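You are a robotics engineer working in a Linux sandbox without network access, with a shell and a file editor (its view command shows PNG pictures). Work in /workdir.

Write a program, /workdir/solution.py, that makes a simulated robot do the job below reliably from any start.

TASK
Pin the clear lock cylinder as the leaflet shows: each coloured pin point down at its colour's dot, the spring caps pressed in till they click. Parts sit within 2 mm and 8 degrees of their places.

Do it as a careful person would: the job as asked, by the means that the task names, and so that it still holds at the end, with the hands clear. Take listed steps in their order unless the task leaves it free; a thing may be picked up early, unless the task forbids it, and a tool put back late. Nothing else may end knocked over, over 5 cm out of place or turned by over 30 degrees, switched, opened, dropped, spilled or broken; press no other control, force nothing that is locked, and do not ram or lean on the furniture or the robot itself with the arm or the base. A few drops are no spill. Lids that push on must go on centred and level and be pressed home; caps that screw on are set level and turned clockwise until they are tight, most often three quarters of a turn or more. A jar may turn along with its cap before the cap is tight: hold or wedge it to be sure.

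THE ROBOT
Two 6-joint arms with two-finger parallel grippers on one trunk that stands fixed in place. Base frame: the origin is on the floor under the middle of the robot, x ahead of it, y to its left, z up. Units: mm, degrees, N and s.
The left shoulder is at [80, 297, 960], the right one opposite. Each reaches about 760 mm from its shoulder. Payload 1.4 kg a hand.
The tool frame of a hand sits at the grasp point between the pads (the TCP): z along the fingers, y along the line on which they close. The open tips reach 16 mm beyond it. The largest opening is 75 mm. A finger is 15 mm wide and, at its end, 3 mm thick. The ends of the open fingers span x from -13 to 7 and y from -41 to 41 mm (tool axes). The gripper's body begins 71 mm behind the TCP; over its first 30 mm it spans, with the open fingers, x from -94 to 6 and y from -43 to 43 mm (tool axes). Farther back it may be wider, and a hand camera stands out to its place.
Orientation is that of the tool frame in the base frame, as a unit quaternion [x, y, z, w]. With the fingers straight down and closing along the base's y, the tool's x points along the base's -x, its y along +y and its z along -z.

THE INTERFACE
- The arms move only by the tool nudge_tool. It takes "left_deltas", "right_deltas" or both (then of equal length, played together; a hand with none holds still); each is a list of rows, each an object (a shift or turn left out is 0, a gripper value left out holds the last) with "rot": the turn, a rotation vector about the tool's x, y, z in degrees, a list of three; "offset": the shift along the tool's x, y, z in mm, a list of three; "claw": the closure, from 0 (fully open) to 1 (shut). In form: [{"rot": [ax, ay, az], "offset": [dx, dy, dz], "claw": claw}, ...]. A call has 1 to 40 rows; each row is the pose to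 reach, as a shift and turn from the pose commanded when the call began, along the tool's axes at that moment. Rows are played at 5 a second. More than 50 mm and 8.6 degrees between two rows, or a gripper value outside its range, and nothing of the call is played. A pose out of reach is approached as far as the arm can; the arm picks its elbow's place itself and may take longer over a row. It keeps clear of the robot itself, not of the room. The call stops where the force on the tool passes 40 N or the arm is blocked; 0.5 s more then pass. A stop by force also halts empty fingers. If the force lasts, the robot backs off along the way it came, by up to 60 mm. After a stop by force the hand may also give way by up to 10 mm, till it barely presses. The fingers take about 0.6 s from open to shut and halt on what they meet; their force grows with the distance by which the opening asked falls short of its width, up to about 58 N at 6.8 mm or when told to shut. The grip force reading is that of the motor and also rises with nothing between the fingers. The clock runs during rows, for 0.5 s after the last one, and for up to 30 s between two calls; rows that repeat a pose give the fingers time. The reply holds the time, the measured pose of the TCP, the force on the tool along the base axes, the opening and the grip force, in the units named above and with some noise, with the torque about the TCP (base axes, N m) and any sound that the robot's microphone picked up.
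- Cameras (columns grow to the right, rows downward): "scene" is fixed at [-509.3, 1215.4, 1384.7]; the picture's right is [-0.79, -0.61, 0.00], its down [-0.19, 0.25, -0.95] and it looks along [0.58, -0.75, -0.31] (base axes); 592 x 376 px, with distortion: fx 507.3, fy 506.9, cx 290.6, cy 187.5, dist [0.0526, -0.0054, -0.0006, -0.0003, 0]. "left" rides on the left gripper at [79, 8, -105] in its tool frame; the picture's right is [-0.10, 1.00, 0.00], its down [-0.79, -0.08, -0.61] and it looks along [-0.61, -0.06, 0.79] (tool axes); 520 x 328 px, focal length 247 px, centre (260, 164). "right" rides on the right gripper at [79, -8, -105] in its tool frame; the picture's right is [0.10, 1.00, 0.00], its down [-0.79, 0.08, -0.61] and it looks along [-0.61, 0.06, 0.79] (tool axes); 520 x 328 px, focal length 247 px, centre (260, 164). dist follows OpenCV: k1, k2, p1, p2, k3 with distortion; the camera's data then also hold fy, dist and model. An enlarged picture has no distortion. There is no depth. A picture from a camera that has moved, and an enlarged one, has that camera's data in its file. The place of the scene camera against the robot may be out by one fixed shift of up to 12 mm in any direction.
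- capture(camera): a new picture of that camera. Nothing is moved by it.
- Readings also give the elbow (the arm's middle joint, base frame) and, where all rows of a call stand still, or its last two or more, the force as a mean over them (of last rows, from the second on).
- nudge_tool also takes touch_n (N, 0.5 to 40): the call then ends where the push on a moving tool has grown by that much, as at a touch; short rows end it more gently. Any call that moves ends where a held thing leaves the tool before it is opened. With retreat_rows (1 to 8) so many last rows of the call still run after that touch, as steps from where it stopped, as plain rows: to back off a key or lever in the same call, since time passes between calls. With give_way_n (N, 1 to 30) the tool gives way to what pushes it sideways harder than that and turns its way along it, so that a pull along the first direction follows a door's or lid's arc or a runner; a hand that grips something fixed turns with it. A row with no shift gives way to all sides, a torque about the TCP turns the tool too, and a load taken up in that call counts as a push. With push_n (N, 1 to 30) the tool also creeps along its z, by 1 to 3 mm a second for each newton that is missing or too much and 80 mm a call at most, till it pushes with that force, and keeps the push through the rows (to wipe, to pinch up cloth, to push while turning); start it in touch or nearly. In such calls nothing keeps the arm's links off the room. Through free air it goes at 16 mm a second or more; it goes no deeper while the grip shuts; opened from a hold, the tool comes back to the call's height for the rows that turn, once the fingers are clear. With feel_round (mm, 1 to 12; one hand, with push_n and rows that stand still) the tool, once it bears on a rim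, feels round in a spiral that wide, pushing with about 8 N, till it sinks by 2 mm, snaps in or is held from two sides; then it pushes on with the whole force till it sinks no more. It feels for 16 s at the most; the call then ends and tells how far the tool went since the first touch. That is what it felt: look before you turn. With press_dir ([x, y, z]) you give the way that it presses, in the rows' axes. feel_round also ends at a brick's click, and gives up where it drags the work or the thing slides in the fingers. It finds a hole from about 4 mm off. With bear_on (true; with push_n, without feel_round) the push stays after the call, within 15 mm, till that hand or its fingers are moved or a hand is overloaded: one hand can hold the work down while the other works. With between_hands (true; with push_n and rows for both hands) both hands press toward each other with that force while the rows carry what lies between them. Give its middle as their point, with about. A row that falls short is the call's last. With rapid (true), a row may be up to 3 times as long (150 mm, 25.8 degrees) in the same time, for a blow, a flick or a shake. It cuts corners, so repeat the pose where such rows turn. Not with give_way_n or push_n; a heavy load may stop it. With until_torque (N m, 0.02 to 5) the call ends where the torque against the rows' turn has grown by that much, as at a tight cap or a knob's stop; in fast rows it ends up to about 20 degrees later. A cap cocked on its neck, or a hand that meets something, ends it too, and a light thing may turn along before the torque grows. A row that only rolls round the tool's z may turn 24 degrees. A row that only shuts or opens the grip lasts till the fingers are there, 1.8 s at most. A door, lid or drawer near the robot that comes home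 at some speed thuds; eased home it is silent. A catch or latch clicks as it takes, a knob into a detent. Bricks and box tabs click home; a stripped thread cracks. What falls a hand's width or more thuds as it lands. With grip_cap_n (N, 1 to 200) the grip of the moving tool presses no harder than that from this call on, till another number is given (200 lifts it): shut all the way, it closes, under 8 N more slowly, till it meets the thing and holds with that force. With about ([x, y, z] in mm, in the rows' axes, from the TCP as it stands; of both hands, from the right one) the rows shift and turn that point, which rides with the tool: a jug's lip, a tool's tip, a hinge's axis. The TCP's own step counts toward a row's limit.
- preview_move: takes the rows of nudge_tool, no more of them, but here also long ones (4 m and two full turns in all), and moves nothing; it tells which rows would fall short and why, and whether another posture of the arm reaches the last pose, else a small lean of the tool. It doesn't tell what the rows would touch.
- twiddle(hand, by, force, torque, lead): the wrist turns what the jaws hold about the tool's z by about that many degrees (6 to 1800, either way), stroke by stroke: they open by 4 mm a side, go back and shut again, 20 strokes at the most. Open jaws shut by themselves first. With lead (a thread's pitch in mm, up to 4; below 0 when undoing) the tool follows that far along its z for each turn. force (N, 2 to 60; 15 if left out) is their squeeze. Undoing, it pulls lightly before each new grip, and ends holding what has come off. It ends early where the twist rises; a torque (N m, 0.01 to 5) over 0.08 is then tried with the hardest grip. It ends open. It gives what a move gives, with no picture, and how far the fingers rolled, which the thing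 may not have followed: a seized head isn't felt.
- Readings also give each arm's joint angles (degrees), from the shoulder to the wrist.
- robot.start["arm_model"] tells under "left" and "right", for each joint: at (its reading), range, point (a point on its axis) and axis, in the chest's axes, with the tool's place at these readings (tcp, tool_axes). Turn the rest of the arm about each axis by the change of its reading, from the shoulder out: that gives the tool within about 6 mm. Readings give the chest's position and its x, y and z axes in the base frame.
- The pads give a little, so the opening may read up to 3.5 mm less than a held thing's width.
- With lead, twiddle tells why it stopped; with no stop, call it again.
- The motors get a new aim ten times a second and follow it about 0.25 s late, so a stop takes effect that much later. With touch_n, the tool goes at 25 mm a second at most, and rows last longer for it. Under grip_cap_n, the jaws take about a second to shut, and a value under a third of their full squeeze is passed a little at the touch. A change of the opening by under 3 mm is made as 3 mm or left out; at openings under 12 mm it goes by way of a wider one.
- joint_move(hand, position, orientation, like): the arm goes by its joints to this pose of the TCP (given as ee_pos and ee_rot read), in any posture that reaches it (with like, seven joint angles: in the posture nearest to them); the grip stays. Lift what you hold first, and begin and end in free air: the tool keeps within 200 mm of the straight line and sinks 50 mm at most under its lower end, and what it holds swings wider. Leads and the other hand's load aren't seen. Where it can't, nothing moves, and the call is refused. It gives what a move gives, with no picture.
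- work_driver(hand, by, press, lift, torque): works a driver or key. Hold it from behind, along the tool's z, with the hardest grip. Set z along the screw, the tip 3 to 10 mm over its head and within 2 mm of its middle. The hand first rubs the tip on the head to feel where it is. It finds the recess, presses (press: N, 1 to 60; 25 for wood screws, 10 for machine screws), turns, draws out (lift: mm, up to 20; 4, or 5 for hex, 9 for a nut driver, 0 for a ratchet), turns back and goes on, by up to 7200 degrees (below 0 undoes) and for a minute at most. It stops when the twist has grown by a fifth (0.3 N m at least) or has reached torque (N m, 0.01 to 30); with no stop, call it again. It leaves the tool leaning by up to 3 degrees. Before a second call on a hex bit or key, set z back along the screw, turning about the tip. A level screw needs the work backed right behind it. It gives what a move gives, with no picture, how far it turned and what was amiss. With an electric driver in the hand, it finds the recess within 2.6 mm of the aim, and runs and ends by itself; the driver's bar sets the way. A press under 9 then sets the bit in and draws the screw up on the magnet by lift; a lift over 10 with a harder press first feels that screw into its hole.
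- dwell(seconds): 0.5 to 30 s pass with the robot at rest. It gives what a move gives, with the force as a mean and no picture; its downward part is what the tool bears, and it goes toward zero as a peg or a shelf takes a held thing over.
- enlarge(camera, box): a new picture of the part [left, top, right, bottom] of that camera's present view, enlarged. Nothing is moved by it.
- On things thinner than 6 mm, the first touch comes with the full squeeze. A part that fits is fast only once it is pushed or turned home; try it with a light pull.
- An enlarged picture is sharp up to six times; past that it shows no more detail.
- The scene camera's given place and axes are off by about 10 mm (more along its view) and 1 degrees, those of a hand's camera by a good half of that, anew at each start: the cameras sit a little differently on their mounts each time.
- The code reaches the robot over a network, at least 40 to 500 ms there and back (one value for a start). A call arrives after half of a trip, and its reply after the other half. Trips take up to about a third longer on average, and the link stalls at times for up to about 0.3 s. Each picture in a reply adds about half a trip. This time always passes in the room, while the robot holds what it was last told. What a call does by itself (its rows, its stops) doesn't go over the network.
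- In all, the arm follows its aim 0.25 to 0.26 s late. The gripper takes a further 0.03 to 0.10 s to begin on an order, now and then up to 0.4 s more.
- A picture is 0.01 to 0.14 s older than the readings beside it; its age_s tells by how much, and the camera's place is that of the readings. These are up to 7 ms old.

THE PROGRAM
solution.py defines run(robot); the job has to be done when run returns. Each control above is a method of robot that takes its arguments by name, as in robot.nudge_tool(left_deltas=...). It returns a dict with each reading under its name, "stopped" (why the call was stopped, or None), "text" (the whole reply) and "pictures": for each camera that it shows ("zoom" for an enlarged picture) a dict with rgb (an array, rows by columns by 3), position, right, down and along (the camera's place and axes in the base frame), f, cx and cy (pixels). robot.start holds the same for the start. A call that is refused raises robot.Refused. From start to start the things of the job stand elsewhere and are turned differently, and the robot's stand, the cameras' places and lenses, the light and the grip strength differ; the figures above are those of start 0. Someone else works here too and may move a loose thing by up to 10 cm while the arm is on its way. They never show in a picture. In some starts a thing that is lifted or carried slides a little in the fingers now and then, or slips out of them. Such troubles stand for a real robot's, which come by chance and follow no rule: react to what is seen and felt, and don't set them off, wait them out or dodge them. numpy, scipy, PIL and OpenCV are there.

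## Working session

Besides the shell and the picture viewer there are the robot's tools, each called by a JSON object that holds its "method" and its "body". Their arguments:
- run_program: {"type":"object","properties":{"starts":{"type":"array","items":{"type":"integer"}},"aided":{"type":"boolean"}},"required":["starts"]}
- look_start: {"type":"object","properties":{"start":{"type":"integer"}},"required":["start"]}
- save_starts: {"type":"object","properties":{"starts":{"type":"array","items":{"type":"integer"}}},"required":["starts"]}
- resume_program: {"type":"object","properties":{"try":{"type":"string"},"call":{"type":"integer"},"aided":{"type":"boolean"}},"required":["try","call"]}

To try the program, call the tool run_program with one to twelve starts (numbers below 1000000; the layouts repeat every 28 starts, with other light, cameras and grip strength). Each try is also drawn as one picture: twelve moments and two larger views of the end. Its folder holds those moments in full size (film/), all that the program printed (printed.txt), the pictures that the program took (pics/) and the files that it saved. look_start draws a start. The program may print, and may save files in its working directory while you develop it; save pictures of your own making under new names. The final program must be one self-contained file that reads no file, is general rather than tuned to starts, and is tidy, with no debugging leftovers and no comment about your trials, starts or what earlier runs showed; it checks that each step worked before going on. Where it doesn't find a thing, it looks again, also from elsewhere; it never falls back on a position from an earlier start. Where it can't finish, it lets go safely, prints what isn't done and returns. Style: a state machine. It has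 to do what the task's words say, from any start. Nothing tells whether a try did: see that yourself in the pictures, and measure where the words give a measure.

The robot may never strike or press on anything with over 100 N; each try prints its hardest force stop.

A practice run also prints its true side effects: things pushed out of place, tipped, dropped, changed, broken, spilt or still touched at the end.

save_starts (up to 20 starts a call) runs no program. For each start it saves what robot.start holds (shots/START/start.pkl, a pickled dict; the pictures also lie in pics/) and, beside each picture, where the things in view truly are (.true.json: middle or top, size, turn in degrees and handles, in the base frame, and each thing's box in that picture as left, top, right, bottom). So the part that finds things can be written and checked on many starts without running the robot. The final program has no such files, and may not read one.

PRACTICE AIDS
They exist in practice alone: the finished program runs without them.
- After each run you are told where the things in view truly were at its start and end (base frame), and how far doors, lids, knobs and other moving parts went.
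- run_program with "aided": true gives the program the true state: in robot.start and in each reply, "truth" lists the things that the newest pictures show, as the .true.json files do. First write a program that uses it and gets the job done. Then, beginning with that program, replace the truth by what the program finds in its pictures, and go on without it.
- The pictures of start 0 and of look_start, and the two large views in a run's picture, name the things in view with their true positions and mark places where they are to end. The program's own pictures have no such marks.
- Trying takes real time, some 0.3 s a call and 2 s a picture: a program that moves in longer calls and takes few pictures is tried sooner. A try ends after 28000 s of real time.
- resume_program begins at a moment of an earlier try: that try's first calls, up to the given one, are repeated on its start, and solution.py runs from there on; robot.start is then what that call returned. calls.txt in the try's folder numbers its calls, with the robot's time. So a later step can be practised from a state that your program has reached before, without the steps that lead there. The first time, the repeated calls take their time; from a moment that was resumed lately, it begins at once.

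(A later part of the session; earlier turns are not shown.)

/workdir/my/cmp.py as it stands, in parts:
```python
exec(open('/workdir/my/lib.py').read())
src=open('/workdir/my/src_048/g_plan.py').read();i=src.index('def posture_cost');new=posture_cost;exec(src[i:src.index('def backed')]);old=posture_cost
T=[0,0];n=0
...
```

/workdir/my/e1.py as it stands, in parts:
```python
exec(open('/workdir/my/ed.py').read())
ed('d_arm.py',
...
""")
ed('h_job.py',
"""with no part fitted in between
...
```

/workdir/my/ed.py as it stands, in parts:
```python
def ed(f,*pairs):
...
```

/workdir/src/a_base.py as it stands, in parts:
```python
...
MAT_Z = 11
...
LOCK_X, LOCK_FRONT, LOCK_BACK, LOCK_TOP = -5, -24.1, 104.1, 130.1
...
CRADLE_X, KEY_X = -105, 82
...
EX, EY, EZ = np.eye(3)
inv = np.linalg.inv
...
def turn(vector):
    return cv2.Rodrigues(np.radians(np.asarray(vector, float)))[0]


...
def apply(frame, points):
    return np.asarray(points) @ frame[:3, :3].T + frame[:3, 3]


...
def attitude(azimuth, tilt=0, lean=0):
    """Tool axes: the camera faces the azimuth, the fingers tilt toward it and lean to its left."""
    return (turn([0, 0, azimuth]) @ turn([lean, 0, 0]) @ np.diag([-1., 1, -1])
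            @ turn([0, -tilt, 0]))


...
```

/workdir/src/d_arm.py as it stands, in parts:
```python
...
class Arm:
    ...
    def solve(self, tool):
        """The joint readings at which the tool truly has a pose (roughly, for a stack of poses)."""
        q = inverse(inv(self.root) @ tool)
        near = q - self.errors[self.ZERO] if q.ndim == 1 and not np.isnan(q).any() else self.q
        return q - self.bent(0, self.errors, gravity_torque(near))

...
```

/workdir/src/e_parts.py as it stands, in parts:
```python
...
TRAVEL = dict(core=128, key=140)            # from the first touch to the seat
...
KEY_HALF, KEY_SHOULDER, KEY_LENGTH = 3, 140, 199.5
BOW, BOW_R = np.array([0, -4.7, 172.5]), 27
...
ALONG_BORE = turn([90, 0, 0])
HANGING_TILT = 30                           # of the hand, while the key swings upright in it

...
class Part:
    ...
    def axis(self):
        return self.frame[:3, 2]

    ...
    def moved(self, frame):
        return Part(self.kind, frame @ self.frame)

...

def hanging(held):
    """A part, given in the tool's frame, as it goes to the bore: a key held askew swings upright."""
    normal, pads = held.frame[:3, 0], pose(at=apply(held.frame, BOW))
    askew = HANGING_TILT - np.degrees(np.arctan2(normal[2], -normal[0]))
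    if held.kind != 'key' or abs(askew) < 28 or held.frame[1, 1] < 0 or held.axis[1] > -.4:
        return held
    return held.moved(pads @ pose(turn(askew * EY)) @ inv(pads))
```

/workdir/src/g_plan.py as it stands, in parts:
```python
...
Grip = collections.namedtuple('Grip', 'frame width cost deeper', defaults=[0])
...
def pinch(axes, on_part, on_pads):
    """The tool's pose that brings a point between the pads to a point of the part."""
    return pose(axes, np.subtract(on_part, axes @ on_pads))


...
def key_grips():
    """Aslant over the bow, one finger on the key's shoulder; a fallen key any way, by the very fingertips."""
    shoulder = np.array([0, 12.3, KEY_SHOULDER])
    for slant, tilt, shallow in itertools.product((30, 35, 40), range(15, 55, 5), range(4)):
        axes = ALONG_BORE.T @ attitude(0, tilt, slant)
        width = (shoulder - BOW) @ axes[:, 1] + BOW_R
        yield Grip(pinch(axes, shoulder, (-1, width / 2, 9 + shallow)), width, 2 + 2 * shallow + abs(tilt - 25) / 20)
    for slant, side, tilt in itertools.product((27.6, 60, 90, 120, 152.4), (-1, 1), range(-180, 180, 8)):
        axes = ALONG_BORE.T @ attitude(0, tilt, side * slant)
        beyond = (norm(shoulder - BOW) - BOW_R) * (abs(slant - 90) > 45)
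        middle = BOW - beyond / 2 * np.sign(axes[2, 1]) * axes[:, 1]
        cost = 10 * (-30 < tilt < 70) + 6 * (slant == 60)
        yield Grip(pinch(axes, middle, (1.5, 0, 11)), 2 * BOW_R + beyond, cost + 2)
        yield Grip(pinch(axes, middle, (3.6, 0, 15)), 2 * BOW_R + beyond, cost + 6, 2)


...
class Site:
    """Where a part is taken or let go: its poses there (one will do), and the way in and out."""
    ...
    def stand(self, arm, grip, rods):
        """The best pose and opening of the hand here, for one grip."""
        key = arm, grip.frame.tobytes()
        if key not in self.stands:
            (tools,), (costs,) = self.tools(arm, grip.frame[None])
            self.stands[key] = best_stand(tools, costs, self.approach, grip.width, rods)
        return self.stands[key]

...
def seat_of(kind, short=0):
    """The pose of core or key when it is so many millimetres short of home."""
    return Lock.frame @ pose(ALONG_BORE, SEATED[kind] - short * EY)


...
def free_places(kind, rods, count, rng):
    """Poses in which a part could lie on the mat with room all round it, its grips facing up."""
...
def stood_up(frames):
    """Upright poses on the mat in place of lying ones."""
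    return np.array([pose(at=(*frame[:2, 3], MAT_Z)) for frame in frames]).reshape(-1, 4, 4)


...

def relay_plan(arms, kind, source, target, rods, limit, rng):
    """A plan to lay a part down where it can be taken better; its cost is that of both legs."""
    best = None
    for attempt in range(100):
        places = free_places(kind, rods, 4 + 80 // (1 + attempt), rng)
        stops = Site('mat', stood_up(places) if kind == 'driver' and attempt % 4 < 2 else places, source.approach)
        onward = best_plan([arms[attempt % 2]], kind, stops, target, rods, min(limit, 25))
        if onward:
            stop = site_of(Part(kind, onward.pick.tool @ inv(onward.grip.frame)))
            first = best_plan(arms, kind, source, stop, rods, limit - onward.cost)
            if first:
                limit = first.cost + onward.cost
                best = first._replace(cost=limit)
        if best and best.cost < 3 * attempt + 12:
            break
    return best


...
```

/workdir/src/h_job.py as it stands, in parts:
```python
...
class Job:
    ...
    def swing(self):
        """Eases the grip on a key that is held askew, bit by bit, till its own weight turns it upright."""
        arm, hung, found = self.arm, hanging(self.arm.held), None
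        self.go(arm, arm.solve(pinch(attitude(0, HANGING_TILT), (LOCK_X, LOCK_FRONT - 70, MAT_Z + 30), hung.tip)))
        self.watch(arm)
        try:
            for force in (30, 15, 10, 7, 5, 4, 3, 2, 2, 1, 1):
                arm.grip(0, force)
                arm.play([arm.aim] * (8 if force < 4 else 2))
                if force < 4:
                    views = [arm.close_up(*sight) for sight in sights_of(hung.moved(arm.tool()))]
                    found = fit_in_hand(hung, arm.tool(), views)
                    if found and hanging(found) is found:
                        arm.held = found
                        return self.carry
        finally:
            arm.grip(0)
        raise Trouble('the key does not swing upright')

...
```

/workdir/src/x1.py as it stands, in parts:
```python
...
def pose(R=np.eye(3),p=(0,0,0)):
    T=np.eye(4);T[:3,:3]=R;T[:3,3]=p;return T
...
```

```bash
cd /workdir; grep -v '  loc\|LOOSE' runs/057*/out.txt | cut -c1-170 | head -220
```

```text
#302 RESUMED 051_start2025 survey
#302 == survey t=0
#303     grip pad [  75.8 -245.1   95.1] F [-0.1, -0.1, 0.0] gap 0.0
#318 leaflet (array([182.,  24.]), np.float64(-4.0))
#318 KEYS 0.49 key(109.6,-175.2,13.9 [ 11.7 -90.4  12. ])
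#318 SELECT {'key': 1} 0.37 key48
#318 == rescue t=600
#318 == choose t=600
#318 PLAN key(109.6,-175.2,13.8 [ 11.7 -90.4  12. ]) right bore None cost 16.61 6 9.01 w 63.68 69.68 z [-0.93 -0.33 -0.17] [  5.  66.  50.  40.  13. -35.]
#318 == approach t=600
#322   fit 0.78 (0.78 1) key(110.1,-174.4,13.4 [ 11.8 -89.2  11.8]) d [ 0.5  0.8 -0.4] [ 0.  -0.4 -1.2]
#322 == grasp t=614
#323     glide pad [ 130.5 -237.8   49. ] miss [ 1.5 -0.6  4.4 -0.2 -0.1  0. ] F [-2.1, 0.9, 0.7] gap 69.2
#324     trim pad [ 130.5 -238.6   49.9] miss [ 1.5  0.1  3.6 -0.  -0.1  0.1] F [-4.3, 0.1, 0.1] gap 69.2
#325     glide pad [ 134.2 -238.8   21. ] miss [-2.2  0.4 -3.6 -0.   0.6  0.2] F [0.6, -0.2, 1.1] gap 69.2
#331     trim pad [ 135.2 -237.9   17.8] miss [-3.3 -0.5 -0.4 -0.2  1.1 -0.1] F [-0.6, 1.0, 0.6] gap 69.2
#332     glide pad [ 135.7 -238.4   18.1] miss [-3.7 -0.  -2.6 -0.1  1.   0.1] F [-3.8, 0.0, 0.7] gap 69.2
#333     grip pad [ 134.9 -238.7   18.2] F [-0.2, 0.7, 2.2] gap 61.4
#334     glide tip [ 81.3 -78.1  58.6] [ 11.8 -88.6  11.5] F [3.7, -0.1, -1.6] gap 61.4
#334 == carry t=638
#334 == swing t=638
#337     grip tip [ 68.  -93.8 130.3] [-19.8 -95.1 -23.7] F [2.1, 0.3, -1.7] gap 61.5
#339     grip tip [ 69.  -93.9 130.9] [-19.8 -95.3 -23.9] F [1.7, 0.6, -0.2] gap 61.8
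#341     grip tip [ 68.8 -93.6 131.9] [-19.7 -95.5 -24. ] F [2.3, -0.1, -1.3] gap 62.0
#342 STOP stopped in row 2 (right hand): the held thing left the tool; the commanded pose is now the measured one []
#346     grip pad [  -2.  -246.   124.1] F [-1.3, 0.1, -1.2] gap 0.2
Setback: the key slipped out of the fingers
#346 == recover t=653
#347 == survey t=655
#363 KEYS 0.52 key(18.5,-177.6,14.4 [-18.8 -89.3 -18.4]) 0.52 key(18.5,-177.6,14.4 [-18.8 -89.3 -18.4])
#363 SELECT {'key': 1} 0.37 key51
#363 == rescue t=680
#363 == choose t=680
#363 PLAN key(18.5,-177.6,14.4 [-18.8 -89.3 -18.4]) right bore None cost 7.61 6 0.0 w 63.68 73.68 z [-1.    0.03  0.02] [ 8. 56. 70. 51. -1.  4.]
#363 == approach t=680
#367   fit 0.8 (0.80 1) key(18.6,-177.5,13.7 [-18.8 -89.  -18.2]) d [ 0.2  0.1 -0.7] [ 0.1  0.1 -0.3]
#367 == grasp t=692
#368     glide pad [  -4.6 -240.5   16.4] miss [ 1.8 -0.5  0.5  0.2 -0.4  0. ] F [-0.7, 0.5, 4.2] gap 73.8
#373     trim pad [  -3.7 -241.3   17. ] miss [ 0.9  0.3 -0.2  0.2 -0.3 -0.3] F [-0.4, -0.4, 2.2] gap 73.8
#374     glide pad [  -3.8 -240.6   16.4] miss [ 1.  -0.3 -1.5  0.1 -0.4 -0.2] F [0.5, 0.2, 4.6] gap 73.8
#375     grip pad [  -5.3 -240.2   16.7] F [-2.6, -0.1, 3.3] gap 61.5
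#376     glide tip [ 59.7 -86.   56.9] [-18.6 -89.2 -18.5] F [-0.9, 0.0, -1.7] gap 61.5
#376 == carry t=711
#376 == swing t=711
#379     grip tip [ 61.7 -95.1 161.8] [ -16.5 -120.   -30.2] F [1.9, -0.3, -1.2] gap 61.6
#381     grip tip [ 61.7 -95.2 161.6] [ -16.5 -120.   -30.2] F [1.9, 0.2, -0.8] gap 61.8
#383     grip tip [ 61.4 -94.9 161.8] [ -16.4 -120.   -30.2] F [2.5, -0.1, -0.5] gap 61.9
#385 STOP stopped in row 1 (right hand): the held thing left the tool; the commanded pose is now the measured one []
#388     grip pad [   0.5 -243.7  125.2] F [0.0, 0.0, 0.8] gap 0.0
Setback: the key slipped out of the fingers
#388 == recover t=729
#389 == survey t=731
#405 KEYS 
#405 SELECT {'key': 1} 0.37 
#420 KEYS 0.28 key(132.4,-190.2,32.7 [  34.3    6.8 -175.8])
#420 SELECT {'key': 1} 0.35 
#422     grip pad [-256.6  505.7  252.7] F [-0.5, -0.1, -1.8] gap 0.0
#495 KEYS 0.26 key(-125.6,58.6,76.6 [ -9.8 150.9  61.1]) 0.25 key(-124.4,49.9,72.8 [ -8.8 153.1  54.9]) 0.25 key(-108.5,44.3,24.4 [  0.7 161.8  -4.5]) 0.25 key(-107.3,87.
#495 SELECT {'key': 1} 0.2 key26
#495 == rescue t=900
#495 == choose t=900
Setback: no key is found within reach
#495 == recover t=900
#496 == survey t=934
#554 KEYS 0.20 key(-8.0,100.8,100.3 [-14.5 134.1  97.7]) 0.19 key(-120.9,199.8,94.7 [ 97.   17.8 -17.6]) 0.18 key(-124.2,219.5,100.3 [ 73.7  12.9 -17.2])
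#554 SELECT {'key': 1} 0.2 
#576 KEYS 0.25 key(-150.9,118.4,32.4 [ 23.2  -9.4 177.6]) 0.25 key(-150.1,145.6,30.3 [ -24.1    6.2 -178.3]) 0.24 key(-151.1,129.2,27.7 [ 19.3 -12.4 177.7]) 0.21 key(-150
#576 SELECT {'key': 1} 0.2 key24
#576 == rescue t=1079
#576 == choose t=1079
Setback: no key is found within reach
#576 == recover t=1079
#577 == survey t=1113
#635 KEYS 0.29 key(134.0,-194.2,27.4 [ -6.4 -27.9  -1.7]) 0.28 key(133.3,-180.3,28.8 [ -4.8 -27.9  -1.3]) 0.27 key(135.5,-206.5,30.2 [ -8.  -19.   -1.8]) 0.26 key(106.7,-
#635 SELECT {'key': 1} 0.2 key29
#635 == rescue t=1202
#635 == choose t=1202
#635 PLAN key(133.3,-194.9,27.2 [ -6.6 -29.7  -2. ]) right bore None cost 14.68 12 0.6 w 63.68 73.68 z [ 0.07 -0.88 -0.46] [-3. 54. 78. 10. 22. -0.]
#635 == approach t=1202
#639   fit 0.36 (0.36 23) key(132.2,-193.7,26.3 [ -5.7 -32.6  -3.9]) d [-1.1  1.1 -0.9] [ 0.4 -2.2  2.8]
Setback: the key is not where it was seen
#639 == recover t=1236
#640 == survey t=1240
#673     grip pad [-242.7 -478.   241.9] F [0.3, -0.2, -0.8] gap 0.0
#704 KEYS 0.26 key(-148.5,113.8,29.7 [-4.6 22.   1. ]) 0.25 key(-152.6,127.3,35.0 [ 29.7 -12.5 175.8]) 0.25 key(-153.6,177.5,32.1 [-8.7 19.1  1.5]) 0.23 key(-151.8,148.7,
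#704 SELECT {'key': 1} 0.2 
#726 KEYS 0.26 key(-153.0,114.5,33.8 [ 29.7 -12.8 175.7]) 0.25 key(-150.8,126.0,30.2 [ 32.3  -9.1 174.1])
#726 SELECT {'key': 1} 0.2 
#726 == rescue t=1398
#726 == choose t=1398
Setback: no key is found within reach
#726 == recover t=1398
#727 == survey t=1432
#785 KEYS 0.25 key(-153.5,-174.0,31.5 [-4.1 20.5  0.7]) 0.24 key(-151.6,-148.5,29.4 [-7.8 18.  -0.5]) 0.23 key(-151.9,-161.5,28.9 [-7.5 17.2 -0.4])
#785 SELECT {'key': 1} 0.2 key24
#785 == rescue t=1521
#785 == choose t=1521
#785 PLAN key(-153.4,-175.1,31.8 [-3.8 20.5  0.6]) right bore None cost 11.26 8.0 0.79 w 63.65 73.65 z [ 0.42 -0.78 -0.45] [ -4.  22. 131.  17.  23.   8.]
#785 == approach t=1521
#789   fit 0.31 (0.23 23) key(-155.7,-175.4,33.2 [-3.  20.1 -2.2]) d [-2.3 -0.3  1.4] [ 1.4 -2.6  0.3]
Setback: the key is not where it was seen
#789 == recover t=1555
#790 == survey t=1560
#824     grip pad [-240.9 -479.5  242.1] F [0.7, 0.8, -0.2] gap 0.0
#849 KEYS 0.33 key(129.5,-21.4,26.3 [ -6.  -23.6  -1.3]) 0.30 key(134.8,-40.5,29.2 [ -4.7 -23.8  -1. ]) 0.25 key(-116.0,24.6,48.6 [-25.4  10.1 177.2]) 0.20 key(-84.8,15.5
#849 SELECT {'key': 1} 0.2 key33
#849 == rescue t=1646
#849 == finish t=1646
Not done: the key is not in; chamber 1 lacks its key pin; chamber 2 lacks its key pin; chamber 3 lacks its key pin; chamber 4 lacks its key pin; chamber 5 lacks its key p
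calls 850 real 920 cpu 306
```

View /workdir/runs/057_start2025/film.png

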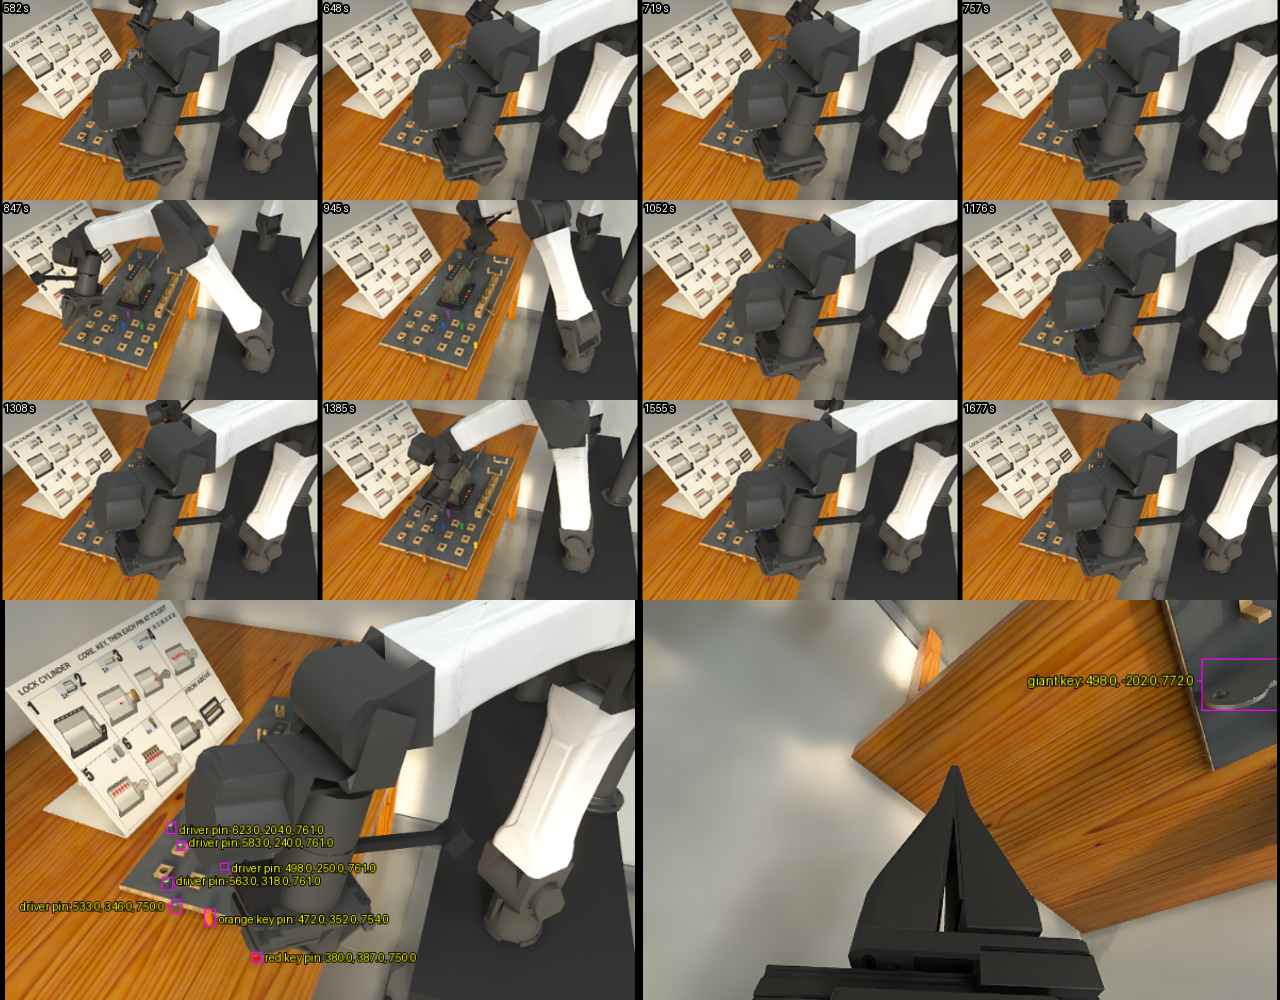

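```bash
cd /workdir; cat src/c_room.py; grep -n "KEY_X\|STAND\|MAT_Z =\|BOARD =\|CRADLE" src/a_base.py src/b_edges.py; cat my/kf3.py my/kf5.py my/lib.py
```

```text
# ---------------------------------------------------------------- the hand and the room round it

FULL_GAP = 75
FINGER_FACE = 6.3
FINGER_Z = np.array([-60, -50, -40, -13.7, 15.5])
FINGER_THICK = np.array([25, 23, 18.95, 8, 2.55])
FINGER_BACK = np.array([-94, -70, -52, -26, -3.])
FINGER_TIP = FINGER_Z[-1]


def hand_hulls(gap, margin):
    """Convex pieces of the hand, in tool axes."""
    hulls = [np.array(list(itertools.product((-94, 10), (-50, 50), (-58, -100))), float)]
    for side in (-1, 1):
        slices = [[(x, side * y, z + margin * (z == FINGER_TIP))
                   for x in (back - margin, FINGER_FACE + margin)
                   for y in (gap / 2 - margin, gap / 2 + thick + margin)]
                  for z, thick, back in zip(FINGER_Z, FINGER_THICK, FINGER_BACK)]
        hulls += [np.array(a + b) for a, b in zip(slices, slices[1:])]
    return hulls


def finger_edges(gap):
    """The fingers' outline as their own camera sees it."""
    edges = Edges()
    for side in (-1, 1):
        def at(z, share=1.):
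            return FINGER_FACE, side * (gap / 2 + share * np.interp(z, FINGER_Z, FINGER_THICK)), z
        edges.line(at(-40), at(-16), 14, [EX])
        edges.line(at(-12), at(13), 20, [EX])
        edges.line(at(14.5, .2), at(14.5, .7), 6, [EX])
    return edges.rows[:, :3]


@functools.cache
def hand_balls(gap):
    """Balls (x, y, z, radius) that fill the fingers, the gripper's body and the camera."""
    balls = []
    for z in (14.5, 11, 7, 2, -4, -11, -18, -26, -36, -48):
        radius = max(1.5, np.interp(z, FINGER_Z, FINGER_THICK) / 2)
        front, back = FINGER_FACE - radius, np.interp(z, FINGER_Z, FINGER_BACK) + radius
        for x in np.linspace(front, back, 2 + int((front - back) / (3 + radius))):
            balls += [(x, side * (gap / 2 + radius), z, radius) for side in (-1, 1)]
    balls += [(x, y, -70, 14) for x in (-2, -29, -56, -83) for y in (-44, -15, 15, 44)]
    balls += [(-44, 0, z, 42) for z in (-105, -140, -175)]
    balls += [(x, 0, -118, 14) for x in (10, 35, 60)] + [(87, y, -115, 20) for y in (-6, 6)]
    return np.array(balls)


def link_balls(root, q):
    """Balls that fill an arm's links, from the elbow to the wrist."""
    elbow, fore, _, wrist = (root @ link_frames(q))[2:, :3, 3]
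    points = np.vstack([np.linspace(elbow, fore, 6), (fore + wrist) / 2])
    return np.c_[points, np.full(len(points), 48)]


def body_rods(left, right):
    """The robot's beam and the arms' pedestals on it, given the shoulders' places."""
    across = unit(left - right)
    front = (left + right) / 2 + 55 * np.cross(across, EZ)
    return ([(front - down * EZ, across, 455, 35) for down in (125, 160)]
            + [(shoulder - 60 * EZ, EZ, 100, 58) for shoulder in (left, right)])


def carried(frames, balls):
    """Balls given in a frame, or in each of a stack of frames, as the kit sees them."""
    points = balls[:, :3] @ np.swapaxes(frames[..., :3, :3], -1, -2) + frames[..., None, :3, 3]
    return np.concatenate([points, np.broadcast_to(balls[:, 3:], points[..., :1].shape)], -1)


FIXTURES = [*HOLDER_BLOCKS, RACK_BLOCK, *POSTS, *[block(CRADLE_X, y, 30, 5, 17) for y in (-242, -145)],
            (BOARD[0], BOARD[2], 0, BOARD[1], BOARD[3], MAT_Z)]
HOUSING = [PLINTH, TOWER, block(LOCK_X, 40, 34, 64, 74), block(LOCK_X, 40, 26, 64, 86)]


class Leaflet:
    """It stands somewhere behind the board; till it is found, all the room there counts as taken."""

    FACE, HALF_WIDTH, MARGIN = unit([-.9, 0, .43]), 210, 18
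    frame = None

    @classmethod
    def distance(cls, points):
        room = (points - (BOARD[1] + 12) * EX) @ cls.FACE
        if cls.frame is None:
            return room
        local = apply(inv(cls.frame), points)
        return np.maximum(room, np.maximum(local @ cls.FACE, np.abs(local[:, 1]) - cls.HALF_WIDTH) - cls.MARGIN)


def clearance(balls, rods=(), boxes=FIXTURES, far=30):
    """The least distance of each set of balls from bench, leaflet, lock, boxes and rods.

    A rod is (middle, axis, half length, radius). Distances beyond far are not told apart.
    """
    def around(local, bounds):
        """For each of the bounds that some balls come near: its index, theirs, and their middles."""
        local = np.ascontiguousarray(local.T)
        low, high = (local - radii).min(1) - far, (local + radii).max(1) + far
        for k in np.nonzero(((bounds[:, 0] < high) & (bounds[:, 1] > low)).all(1))[0]:
            near = np.nonzero(local[2] - radii - far < bounds[k, 1, 2])[0]
            yield k, near, local.take(near, 1)

    points, radii = balls[..., :3].reshape(-1, 3), balls[..., 3].ravel()
    room = np.minimum(points[:, 2], Leaflet.distance(points))
    for local, group in ((Lock.from_kit(points), HOUSING), (points, boxes)):
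        corners = np.reshape(group, (-1, 2, 3))
        for k, near, some in around(local, corners):
            beyond = some - np.clip(some, *corners[k, :, :, None])
            room[near] = np.minimum(room[near], np.sqrt((beyond**2).sum(0)))
    if len(rods):
        middles, axes, halves, widths = map(np.array, zip(*rods))
        extents = halves[:, None] * np.abs(axes) + widths[:, None]
        for k, near, some in around(points, np.stack([middles - extents, middles + extents], 1)):
            way = some - middles[k, :, None]
            along = np.abs(axes[k] @ way)
            across = np.sqrt(np.maximum((way**2).sum(0) - along**2, 0))
            beyond = np.maximum(along - halves[k], 0)**2 + np.maximum(across - widths[k], 0)**2
            room[near] = np.minimum(room[near], np.sqrt(beyond))
    return np.minimum((room - radii).reshape(balls.shape[:-1]).min(-1), far)
src/a_base.py:19:MAT_Z = 11
src/a_base.py:20:BOARD = (-160, 140, -300, 340)
src/a_base.py:31:CRADLE_X, KEY_X = -105, 82
src/a_base.py:41:POSTS = ([block(CRADLE_X + s * 28.7, y, 3.1, 5, 39) for s in (-1, 1) for y in (-242, -145)]
src/a_base.py:42:         + [block(KEY_X + s * 6.3, y, 3, 4, 40) for s in (-1, 1) for y in (-214, -110)])
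exec(open('/workdir/my/lib.py').read())
j=jl('051_start2025',448,'choose')
for lo,hi,reach in ((315,331,136),(315,348,272),(350,427,680),(450,507,680)):
    V=[v for v in views('/workdir/runs/051_start2025',lo,hi) if v.size[0]>1000]
    S=Search(V);t=time.time();mid=np.array([82,-180,0]) if reach<600 else BENCH_MIDDLE
    res=[r for r in S.candidates({'key':1},mid,reach) if r[1].kind=='key']
    print(len(V),time.time()-t)
    for s,p in sorted(res,key=lambda e:-e[0])[:4]: print('  %.2f'%s,p.middle,p.axis,p.frame[:3,0])
exec(open('/workdir/my/lib.py').read())
j=jl('051_start2025',448,'choose')
for a in j.arms: a.shunned=[]
def desc(g):
    h=inv(g.frame);n=h[:3,0];return 'slant %.0f tilt %.0f c%.0f'%(np.degrees(np.arctan2(h[1,1],-h[1,2])),np.degrees(np.arctan2(n[2],-n[0])),g.cost)
def tryit(part,show=True):
    rods=j.rods();site=bore_site('key');src=site_of(part);t=time.time()
    plan=best_plan(j.arms,'key',src,site,rods,HOPELESS);cost=plan.cost if plan else HOPELESS
    s='direct %s'%('%.0f pick %.0f %s %s'%(plan.cost,plan.pick.cost,plan.arm.name,desc(plan.grip)) if plan else None)
    if cost>EASY+8:
        r=relay_plan(j.arms,'key',src,site,rods,cost-2 if plan else 2*cost,j.rng)
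        s+=' | relay %s'%('%.0f pick %.0f %s %s to %s'%(r.cost,r.pick.cost,r.arm.name,desc(r.grip),(Part('key',r.site.frames[0]).middle.round(),round(heading(r.site.frames[0][:3,2])))) if r else None)
    print(part.middle.round(),round(heading(part.axis)),part.frame[2,0].round(1),s,'%.1fs'%(time.time()-t))
def flat(x,y,h,roll): return Part('key',Part.at('key',np.array([x,y,14.]),turn(h*EZ)@EX).frame@pose(turn(roll*EZ)))
if __name__=='__main__':
  f=np.array([[-0.0108, -0.9657, 0.2595, 83.6857], [-0.0018, -0.2595, -0.9658, -78.8869], [0.9999, -0.0109, 0.0011, 13.7932], [0.0, 0.0, 0.0, 1.0]])
  print(len(free_places('key',j.rods(),1000,j.rng)),[len(free_places('key',j.rods(),1000,j.rng)) for _ in range(5)])
  tryit(Part('key',f));tryit(Part('key',pose(ALONG_BORE,STOWED['key'])))
  for roll in (-90,90):
    for p in ((0,-190,-90),(0,-190,-70),(0,-190,-110),(50,-180,-100),(45,-180,-80),(115,-180,-90),(0,-180,0),(0,-180,180),(0,-190,90)):
        tryit(flat(*p,roll))
import sys,os,pickle,glob,json,time
sys.path.insert(0,'/workdir/my')
from mont import mont
for _f in sorted(glob.glob('/workdir/src/[a-h]_*.py')):
    exec(compile(open(_f).read(),_f,'exec'))
np.set_printoptions(precision=2,suppress=True,linewidth=220)
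def mkview(d):
    v=View.__new__(View);v.__dict__.update(d);return v
def load(p): return pickle.load(open(p,'rb'))
def canvas(v,s=2): return cv2.resize(v.rgb[:,:,::-1].copy(),None,fx=s,fy=s,interpolation=cv2.INTER_CUBIC)
def dots(im,px,s=2,col=(0,255,0),r=1):
    for p in px:
        if np.abs(p).max()<1e4: cv2.circle(im,tuple(np.rint(((p+.5)*s-.5)*16).astype(int).tolist()),int(r*16),col,-1,cv2.LINE_AA,4)
def show(ims,cols,name='a'): cv2.imwrite('/workdir/my/%s.png'%name,mont(ims,cols))
def logs(d):
    f=open(d+'/log.pk','rb');o=[]
    while True:
        try:o.append(pickle.load(f))
        except Exception:return o
def ortho(views,o,u,w,ur,wr,s=4,step=10,gam=1):
    U,W=np.meshgrid(np.arange(ur[0],ur[1],1/s),np.arange(wr[1],wr[0],-1/s));P=np.array(o)+U[...,None]*u+W[...,None]*w
    im=np.zeros((*U.shape,3),np.uint8)
    for v in views:
        px=v.project(P);m=v.shows(px,0);im[m]=sample(v.rgb,px)[m][:,::-1]
    im=(255*(im/255.)**gam).astype(np.uint8)
    for a in range(-500,500,step):
        for b in range(-500,500,step):
            if ur[0]<=a<ur[1] and wr[0]<b<=wr[1]: cv2.drawMarker(im,(int((a-ur[0])*s),int((wr[1]-b)*s)),(255,255,0),0,4)
        if ur[0]<=a<ur[1]: cv2.putText(im,str(a),(int((a-ur[0])*s)-8,10),0,.33,(255,100,0))
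        if wr[0]<a<=wr[1]: cv2.putText(im,str(a),(0,int((wr[1]-a)*s)+3),0,.33,(255,100,0))
    return im
def overlay(v,parts,s=1,r=.7):
    im=canvas(v,s)
    for p in parts:
        rows=p.edges(apply(inv(p.frame),v.eye));P=apply(p.frame,rows[:,0]);P=P[~behind(P,v.eye,SCREENS)];dots(im,v.project(P),s,r=r)
    return im
def moves(d):
    Lg=logs(d);rb=type('R',(),dict(start=Lg[0][2]));A={n:Arm(rb,n) for n in('left','right')};out=dict(left=[],right=[])
    for i,(name,k,r) in enumerate(Lg):
        if name=='joint_move': a=A[k['hand']];a.aim=a.q;a.note(r)
        if name=='nudge_tool':
            for h,a in A.items():
                if h+'_deltas' in k:
                    aims=np.array([a.aim]+[inverse(forward(a.aim)@pose(turn(w['rot']),w['offset'])) for w in k[h+'_deltas']]);q0=a.q;a.aim=aims[-1];a.note(r)
                    out[h].append(dict(n=i,aims=aims,q0=q0,q=a.q,r=r))
    return out
def getarms(path):
    st,extra,n=load(path);arms=[]
    for d in st:
        a=Arm.__new__(Arm);a.__dict__.update(d);a.wide=mkview(d['wide']);a.__dict__.pop('droop',None);a.sounds='';a.shunned=[];a.held=None if d['held'] is None else Part(*d['held']);a.note(a.reply);arms.append(a)
    arms[0].other,arms[1].other=arms[::-1]
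    for a in arms: a.robot=type('R',(),dict(start=load('/workdir/shots/0/start.pkl')))
    return arms,extra
def views(d,lo=0,hi=1e9):
    f=open(d+'/views.pk','rb');o=[]
    while True:
        try:x=pickle.load(f)
        except Exception:return o
        if x['n']>hi: return o
        if x['n']>=lo: x['rgb']=cv2.imdecode(x['rgb'],1);x['free']=cv2.imdecode(x['free'],0);o.append(mkview(x))
def survey(k):
    d='/workdir/sur/%d'%k
    c='/workdir/sur/c%d.pkl'%k
    if not os.path.exists(c):
        pickle.dump([v.__dict__ for v in views(d) if v.size[0]>1000],open(c,'wb'))
    V=[mkview(x) for x in load(c)]
    return V,truth(k)
def truth(k):
    T={}
    for t in load('/workdir/sur/%d/ck_sur.pkl'%k)[1]: T[t['name'],tuple(t['centre'])]=t
    for f in glob.glob('/workdir/shots/%d/pics/*.true.json'%k)+glob.glob('/workdir/shots/%d/*.true.json'%k):
        J=json.load(open(f));J=J if isinstance(J,list) else J.get('things',[])
        for t in J:
            if 'centre' in t and not any(t['name']==n and norm(np.subtract(c,t['centre']))<4 for n,c in T): T[t['name'],tuple(t['centre'])]=t
    T=list(T.values());key=[t for t in T if 'giant' in t['name']][0]
    o=np.array([key['centre'][0]-82,key['centre'][1]+181,740])
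    kind=lambda n:{'cylinder':'core','giant':'key','spring':'cap'}.get(n.split()[0],n.split()[0])
    return [dict(t,at=np.array(t['centre'])-o,kind=kind(t['name'])) for t in T]
def crop(v,P,span=50,n=100):
    w=unit(P-v.eye);r=unit(np.cross(w,EZ) if abs(w[2])<.999 else EX);d=np.cross(w,r)
    g=(np.arange(n)-n/2+.5)*span/n;G=P+g[None,:,None]*r+g[:,None,None]*d
    return sample(v.rgb,v.project(G))[:,:,::-1].copy()
def world(k):
    arms,_=getarms('/workdir/sur/%d/ck_sur.pkl'%k)
    P=[Part(kind,f) for s,kind,f in load('/workdir/sur/w%d.pkl'%k)]
    if k==11:
        P=[p for p in P if norm(p.middle-(-171,62,12))>5]+[Part.at('cap',(-163,58,15),unit([-.75,.5,-.41]))]
    return arms,P
class _U(pickle.Unpickler):
    def persistent_load(s,i): return globals().get(i)
def jl(run,n,name=''):
    j,n,name,Lock.frame=_U(open(sorted(glob.glob('/workdir/runs/%s/ck/%04d_*%s'%(run,n,name)))[0],'rb')).load();return j
def cks(run): return [(int(os.path.basename(f)[:4]),os.path.basename(f)[9:],f) for f in sorted(glob.glob('/workdir/runs/%s/ck/*'%run))]
def jf(f):
    j,n,name,Lock.frame=_U(open(f,'rb')).load();return j
def overlay(v,parts,s=1,r=.7):
    im=canvas(v,s)
    for p in parts:
        rows=p.edges(apply(inv(p.frame),v.eye));P=apply(p.frame,rows[:,0]);px=v.project(P[~screened(P,v.eye)]);dots(im,px[v.shows(px)],s,r=r)
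    return im
```

```bash
cd /workdir; sed -n 1,140p src/b_edges.py; sed -n 100,202p src/a_base.py
```

```text
# ---------------------------------------------------------------- pictures and edge fitting


class View:
    """One picture, with the camera's pose and the pixels that the hand hides."""

    def __init__(self, picture, camera=None, hidden=()):
        self.rgb = picture['rgb']
        self.f = picture['f']
        self.centre = np.array([picture['cx'], picture['cy']]) - .5
        self.size = np.array(self.rgb.shape[1::-1])
        self.camera = camera
        self.free = np.ones(self.rgb.shape[:2], np.uint8)
        self.hide(hidden)

    def hide(self, bodies):
        for body in bodies:
            hull = cv2.convexHull(np.clip(self.pixels(body), -2e4, 2e4).astype(np.int32))
            cv2.fillConvexPoly(self.free, hull, 0)

    @property
    def eye(self):
        return self.camera[:3, 3]

    def smooth(self):
        return cv2.GaussianBlur(self.rgb.astype(np.float32), (0, 0), .8)

    def pixels(self, local):
        return local[..., :2] / np.maximum(local[..., 2:], 1) * self.f + self.centre

    def project(self, points):
        return self.pixels((np.asarray(points) - self.eye) @ self.camera[:3, :3])

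    def ray(self, pixel):
        flat = (np.asarray(pixel, float) - self.centre) / self.f
        return unit(np.concatenate([flat, np.ones_like(flat[..., :1])], -1) @ self.camera[:3, :3].T)

    def at_height(self, pixel, z):
        ray = self.ray(pixel)
        return self.eye + ray * ((z - self.eye[2]) / np.minimum(ray[..., 2], -1e-3))[..., None]

    def scale(self, point):
        """Pixels to the millimetre at a point."""
        return self.f / np.maximum((np.asarray(point) - self.eye) @ self.camera[:3, 2], 1)

    def shows(self, pixel, margin=3):
        inside = ((pixel > margin) & (pixel < self.size - 1 - margin)).all(-1)
        index = np.clip(pixel, 0, self.size - 1).astype(int)
        return inside & (self.free[index[..., 1], index[..., 0]] > 0)


def joined(upper, lower):
    """Two pictures put together with their exposures matched, rows and columns swapped."""
    gain = np.sqrt(np.median((upper[-2:] + 1.) / (lower[:2] + 1.)))
    whole = np.clip(np.vstack([upper / gain, lower * gain]), 0, 255).astype(np.uint8)
    return np.ascontiguousarray(whole.swapaxes(0, 1))


def sample(image, pixels):
    pixels = np.asarray(pixels, np.float32)
    flat = pixels.reshape(-1, 2)
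    padded = np.resize(flat, (len(flat) // 512 + 1, 512, 2))
    values = cv2.remap(image, padded, None, cv2.INTER_LINEAR, borderMode=cv2.BORDER_REPLICATE)
    values = values.reshape(-1, *image.shape[2:])[:len(flat)]
    return values.reshape(*pixels.shape[:-1], *image.shape[2:])


def behind(points, eye, boxes):
    """Which points a box (low corner, high corner) hides from the eye."""
    boxes = np.asarray(boxes, float)
    way = (eye - points)[:, None] + 1e-9
    a = (boxes[:, :3] + .3 - points[:, None]) / way
    b = (boxes[:, 3:] - .3 - points[:, None]) / way
    near, far = np.minimum(a, b).max(2), np.maximum(a, b).min(2)
    return ((near < far) & (far > 0) & (near < 1)).any(1)


def behind_rods(points, eye, rods):
    """Which points a rod (middle, axis, half length, radius) hides from the eye."""
    if not len(rods):
        return np.zeros(len(points), bool)
    middle, axis, half, radius = map(np.array, zip(*rods))
    start, way = eye - middle, points - eye
    level, climb = (start * axis).sum(1), way @ axis.T + 1e-9
    a = (way**2).sum(1)[:, None] - climb**2
    b = way @ start.T - climb * level
    root = np.sqrt(np.maximum(b**2 - a * ((start**2).sum(1) - level**2 - radius**2), 0))
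    ends = (-half - level) / climb, (half - level) / climb
    near = np.maximum((-b - root) / a, np.minimum(*ends))
    far = np.minimum((root - b) / a, np.maximum(*ends))
    return ((near < far) & (far > 0) & (near < 1)).any(1)


class Edges:
    """Points on a model's edges: place, tangent, brighter side and the two faces' normals."""

    def __init__(self):
        self.rows = np.zeros((0, 5, 3))

    def add(self, points, tangents, faces, bright=(0, 0, 0)):
        new = np.stack(np.broadcast_arrays(points, unit(tangents), bright, faces[0], faces[-1]), 1)
        self.rows = np.concatenate([self.rows, new])

    def line(self, a, b, count, faces, bright=(0, 0, 0)):
        points = np.linspace(a, b, count + 2)[1:-1]
        self.add(points, np.subtract(b, a), faces, bright)

    def circle(self, middle, radius, normal, count, outside=0):
        a = np.arange(count)[:, None] * 2 * np.pi / count
        u = unit(np.cross(normal, (.3, .5, .8)))
        out = np.cos(a) * u + np.sin(a) * np.cross(normal, u)
        self.add(middle + radius * out, np.cross(normal, out), [normal], outside * out)

    def box(self, box, spacing, outside=0, uprights=0):
        x0, y0, _, x1, y1, z = box
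        corners, sides = [(x0, y0), (x1, y0), (x1, y1), (x0, y1)], [-EY, EX, EY, -EX]
        for i in range(4):
            a, b = np.array([*corners[i], z]), np.array([*corners[i - 3], z])
            self.line(a, b, max(1, int(norm(a - b) / spacing)), [EZ, sides[i]], outside * sides[i])
            if uprights:
                self.line([*corners[i], MAT_Z + 5], a, uprights, [sides[i - 1], sides[i]])

    def facing(self, eye):
        toward = eye - self.rows[:, :1]
        return self.rows[((toward * self.rows[:, 3:]).sum(2) > 0).any(1), :3]


def screened(points, eye, boxes=(*HOLDER_BLOCKS, RACK_BLOCK, *POSTS)):
    """Which points the lock or the board's fixtures hide from the eye."""
    housing = PLINTH, TOWER, block(LOCK_X, 40, 28, 63, 76)
    return behind(points, eye, boxes) | behind(Lock.from_kit(points), Lock.from_kit(eye), housing)


def board_edges():
    edges = Edges()
    edges.box((BOARD[0] + 2, BOARD[2] + 2, 0, BOARD[1] - 2, BOARD[3] - 2, MAT_Z), 12, 1)
    for box in HOLDER_BLOCKS:
        edges.box(box, 8, -1)
    for box in [RACK_BLOCK, *POSTS]:
        edges.box(box, 8, -1, 3)

def between(a, b, share):
    return pose(turn(share * turn_of(b[:3, :3] @ a[:3, :3].T)) @ a[:3, :3],
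                a[:3, 3] + share * (b[:3, 3] - a[:3, 3]))


def attitude(azimuth, tilt=0, lean=0):
    """Tool axes: the camera faces the azimuth, the fingers tilt toward it and lean to its left."""
    return (turn([0, 0, azimuth]) @ turn([lean, 0, 0]) @ np.diag([-1., 1, -1])
            @ turn([0, -tilt, 0]))


def ground(points):
    """The height of board or bench under each point."""
    flat = np.asarray(points)[..., :2]
    return MAT_Z * ((flat > BOARD[::2]) & (flat < BOARD[1::2])).all(-1)


class Lock:
    """The housing stands loose on the mat. Its frame is the kit's, moved as far as it has slid."""

    frame = pose()

    @classmethod
    def slid(cls, x, y, yaw):
        middle = pose(at=LOCK_MIDDLE)
        return cls.frame @ middle @ twist([x, y, 0, 0, 0, yaw]) @ inv(middle)

    @classmethod
    def to_kit(cls, points):
        return apply(cls.frame, points)

    @classmethod
    def from_kit(cls, points):
        return apply(inv(cls.frame), points)


# ---------------------------------------------------------------- arm kinematics

JOINT_LOW = np.array([-140, -85, 21, -85, -84, -114.])
JOINT_HIGH = np.array([140, 114, 170, 85, 84, 114.])
JOINT_AXIS = (2, 1, 1, 1, 2, 0)
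JOINT_ZERO = (0, 0, 90, 0, 0, 0)
LINKS = ((0, 0, 0), (20, 0, 0), (0, 0, 264), (245, 0, 60), (74, 0, 0), (0, 0, 0))
FLANGE = pose(turn([0, 90, 0]), (166.3, 0, -44))
LINK_MASS = np.array([0, 1.47, .98, .47, .4, .7])
LINK_MIDDLE = ((0, 0, 0), (0, 0, 130), (120, 0, 55), (60, 0, 50), (35, 0, 0), (80, 0, 0))


def link_frames(q):
    frame, frames = np.eye(4), []
    for value, axis, zero, link in zip(q, JOINT_AXIS, JOINT_ZERO, LINKS):
        frame = frame @ pose(turn(np.eye(3)[axis] * (value - zero)), link)
        frames.append(frame)
    return np.array(frames)


def forward(q):
    """The tool's pose, seen from the first joint's axis at shoulder height."""
    return link_frames(q)[-1] @ FLANGE


def inverse(tool):
    """Joint angles for one tool pose or a stack of them; NaN where out of reach."""
    flange = tool @ inv(FLANGE)
    wrist, axes = flange[..., :3, 3], flange[..., :3, :3]
    first = np.arctan2(wrist[..., 1], wrist[..., 0])
    cos, sin = np.cos(first)[..., None], np.sin(first)[..., None]
    out = cos * axes[..., 0, :] + sin * axes[..., 1, :]
    side = cos * axes[..., 1, :] - sin * axes[..., 0, :]
    pitch = np.arctan2(-axes[..., 2, 0], out[..., 0])
    reach = norm(wrist[..., :2]) - LINKS[1][0] - LINKS[4][0] * np.cos(pitch)
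    rise = wrist[..., 2] + LINKS[4][0] * np.sin(pitch)
    upper, fore = norm(LINKS[2]), norm(LINKS[3])
    with np.errstate(invalid='ignore'):
        bend = np.arccos((reach**2 + rise**2 - upper**2 - fore**2) / (2 * upper * fore))
    second = np.arctan2(reach, rise) - np.arctan2(fore * np.sin(bend), upper + fore * np.cos(bend))
    third = bend + np.arctan2(LINKS[3][2], LINKS[3][0])
    return np.degrees(np.stack([first, second, third, pitch - second - third + np.pi / 2,
                                np.arcsin(np.clip(side[..., 0], -1, 1)),
                                np.arctan2(-side[..., 2], side[..., 1])], -1))


def joint_room(q):
    """Degrees left to the nearest joint limit; negative where the pose can't be had."""
    return np.nan_to_num(np.minimum(q - JOINT_LOW, JOINT_HIGH - q), nan=-99).min(-1)


def gravity_torque(q):
    frames = link_frames(q)
    middles = np.einsum('nij,nj->ni', frames[:, :3, :3], LINK_MIDDLE) + frames[:, :3, 3]
    levers = np.einsum('ik,ikj->ij', np.triu(LINK_MASS), middles - frames[:, None, :3, 3])
    return (np.cross(levers, -9.81e-3 * EZ) * frames[np.arange(6), :3, JOINT_AXIS]).sum(1)


def jacobian(q, point=(0, 0, 0)):
    """Shift of a tool point and turn of the tool for one degree of each joint."""
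    frames = link_frames(q)
    axes = frames[np.arange(6), :3, JOINT_AXIS]
    levers = apply(frames[-1] @ FLANGE, point) - frames[:, :3, 3]
    return np.vstack([np.radians(np.cross(axes, levers)).T, axes.T])
```

```bash
cd /workdir; cp -r src my/src_057; cat > /tmp/e.py <<'EOF'
exec(open('/workdir/my/ed.py').read())
ed('e_parts.py', ('def hanging(held):',None), '''def hanging(held):
    """A part, given in the tool's frame, as it goes to the bore.

    A key that is held askew, but deep enough and over its shoulder, swings upright on the way.
    """
    normal, pads = held.frame[:3, 0], pose(at=apply(held.frame, BOW))
    askew = HANGING_TILT - np.degrees(np.arctan2(normal[2], -normal[0]))
    if held.kind == 'key' and abs(askew) > 28 and pads[2, 3] < 13 and held.frame[1, 1] > 0 and held.axis[1] < -.7:
        return held.moved(pads @ pose(turn(askew * EY)) @ inv(pads))
    return held
''')
ed('g_plan.py', '''        yield Grip(pinch(axes, middle, (1.5, 0, 11)), 2 * BOW_R + beyond, cost + 2)
        yield Grip(pinch(axes, middle, (3.6, 0, 15)), 2 * BOW_R + beyond, cost + 6, 2)
''','''        yield Grip(pinch(axes, middle, (0, 0, 9.5)), 2 * BOW_R + beyond, cost + 8)
        yield Grip(pinch(axes, middle, (3.6, 0, 15)), 2 * BOW_R + beyond, cost + 10, 3)
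''',
('def relay_plan(','        onward = best_plan'),'''def stopovers(kind, rods, rng):
    """Stacks of poses in which to lay a part down on its way; the key goes flat on top of its stand."""
    if kind == 'key':
        for yaw, roll, _ in itertools.product((0, 180), (-90, 90), range(2)):
            axes = turn(yaw * EZ) @ ALONG_BORE @ turn(roll * EZ)
            yield [pinch(axes, KEY_REST, (-np.sign(axes[2, 0]) * KEY_HALF, -7, 74))]
    else:
        for attempt in range(100):
            places = free_places(kind, rods, 4 + 80 // (1 + attempt), rng)
            yield stood_up(places) if kind == 'driver' and attempt % 4 < 2 else places


def relay_plan(arms, kind, source, target, rods, limit, rng):
    """A plan to lay a part down where it can be taken better; its cost is that of both legs."""
    best = None
    for attempt, places in enumerate(stopovers(kind, rods, rng)):
        stops = Site('mat', places, source.approach)
''')
ed('e_parts.py','HANGING_TILT = 30 ','KEY_REST = (KEY_X, -162, 40)                # the middle of the top of its stand\nHANGING_TILT = 30 ')
ed('h_job.py',"arm.solve(pinch(attitude(0, HANGING_TILT), (LOCK_X, LOCK_FRONT - 70, MAT_Z + 30), hung.tip)))","arm.solve(seat_of('key', TRAVEL['key'] + 30) @ inv(hung.frame)))")
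EOF
python3 /tmp/e.py; export OMP_NUM_THREADS=1 OPENBLAS_NUM_THREADS=1; time python3 my/kf5.py
```

```text
44 [56, 44, 56, 62, 46]
[ 110. -175.   14.] -75 1.0 direct None | relay 24 pick 2 right slant -28 tilt -68 c10 to (array([  75., -188.,   43.]), -90) 0.2s
[  82. -182.   45.] -90 0.0 direct 7 pick 1 right slant 30 tilt 25 c2 0.1s
[   0. -190.   14.] -90 -1.0 direct None | relay 23 pick 1 right slant -28 tilt 108 c10 to (array([  89., -188.,   43.]), -90) 0.1s
[   0. -190.   14.] -70 -1.0 direct None | relay 23 pick 1 right slant 28 tilt 108 c10 to (array([  89., -188.,   43.]), -90) 0.1s
[   0. -190.   14.] -110 -1.0 direct None | relay 23 pick 1 right slant -28 tilt 108 c10 to (array([  89., -188.,   43.]), -90) 0.1s
[  50. -180.   14.] -100 -1.0 direct None | relay 23 pick 1 right slant -28 tilt 108 c10 to (array([  89., -188.,   43.]), -90) 0.1s
[  45. -180.   14.] -80 -1.0 direct None | relay 23 pick 1 right slant -28 tilt 108 c10 to (array([  89., -188.,   43.]), -90) 0.1s
[ 115. -180.   14.] -90 -1.0 direct None | relay 24 pick 2 right slant 28 tilt 108 c10 to (array([  89., -188.,   43.]), -90) 0.1s
[   0. -180.   14.] 0 -1.0 direct None | relay 24 pick 2 right slant 28 tilt 108 c10 to (array([  89., -188.,   43.]), -90) 0.1s
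[   0. -180.   14.] 180 -1.0 direct None | relay 25 pick 3 right slant -28 tilt 108 c10 to (array([  89., -188.,   43.]), -90) 0.2s
[   0. -190.   14.] 90 -1.0 direct None | relay 27 pick 2 right slant 90 tilt 100 c10 to (array([  89., -188.,   43.]), -90) 0.2s
[   0. -190.   14.] -90 1.0 direct None | relay 22 pick 1 right slant 28 tilt -76 c10 to (array([  75., -188.,   43.]), -90) 0.1s
[   0. -190.   14.] -70 1.0 direct None | relay 22 pick 1 right slant -28 tilt -76 c10 to (array([  75., -188.,   43.]), -90) 0.1s
[   0. -190.   14.] -110 1.0 direct None | relay 22 pick 1 right slant 28 tilt -76 c10 to (array([  75., -188.,   43.]), -90) 0.1s
[  50. -180.   14.] -100 1.0 direct None | relay 22 pick 1 right slant 28 tilt -76 c10 to (array([  75., -188.,   43.]), -90) 0.1s
[  45. -180.   14.] -80 1.0 direct None | relay 22 pick 1 right slant 28 tilt -76 c10 to (array([  75., -188.,   43.]), -90) 0.1s
[ 115. -180.   14.] -90 1.0 direct None | relay 23 pick 2 right slant -28 tilt -68 c10 to (array([  75., -188.,   43.]), -90) 0.1s
[   0. -180.   14.] 0 1.0 direct None | relay 23 pick 1 right slant -28 tilt -76 c10 to (array([  75., -188.,   43.]), -90) 0.1s
[   0. -180.   14.] 180 1.0 direct None | relay 24 pick 3 right slant 28 tilt -76 c10 to (array([  75., -188.,   43.]), -90) 0.2s
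[   0. -190.   14.] 90 1.0 direct None | relay 26 pick 2 right slant -90 tilt -76 c10 to (array([  75., -188.,   43.]), -90) 0.2s
real	0m4.301s
user	0m4.041s
sys	0m0.105s
```

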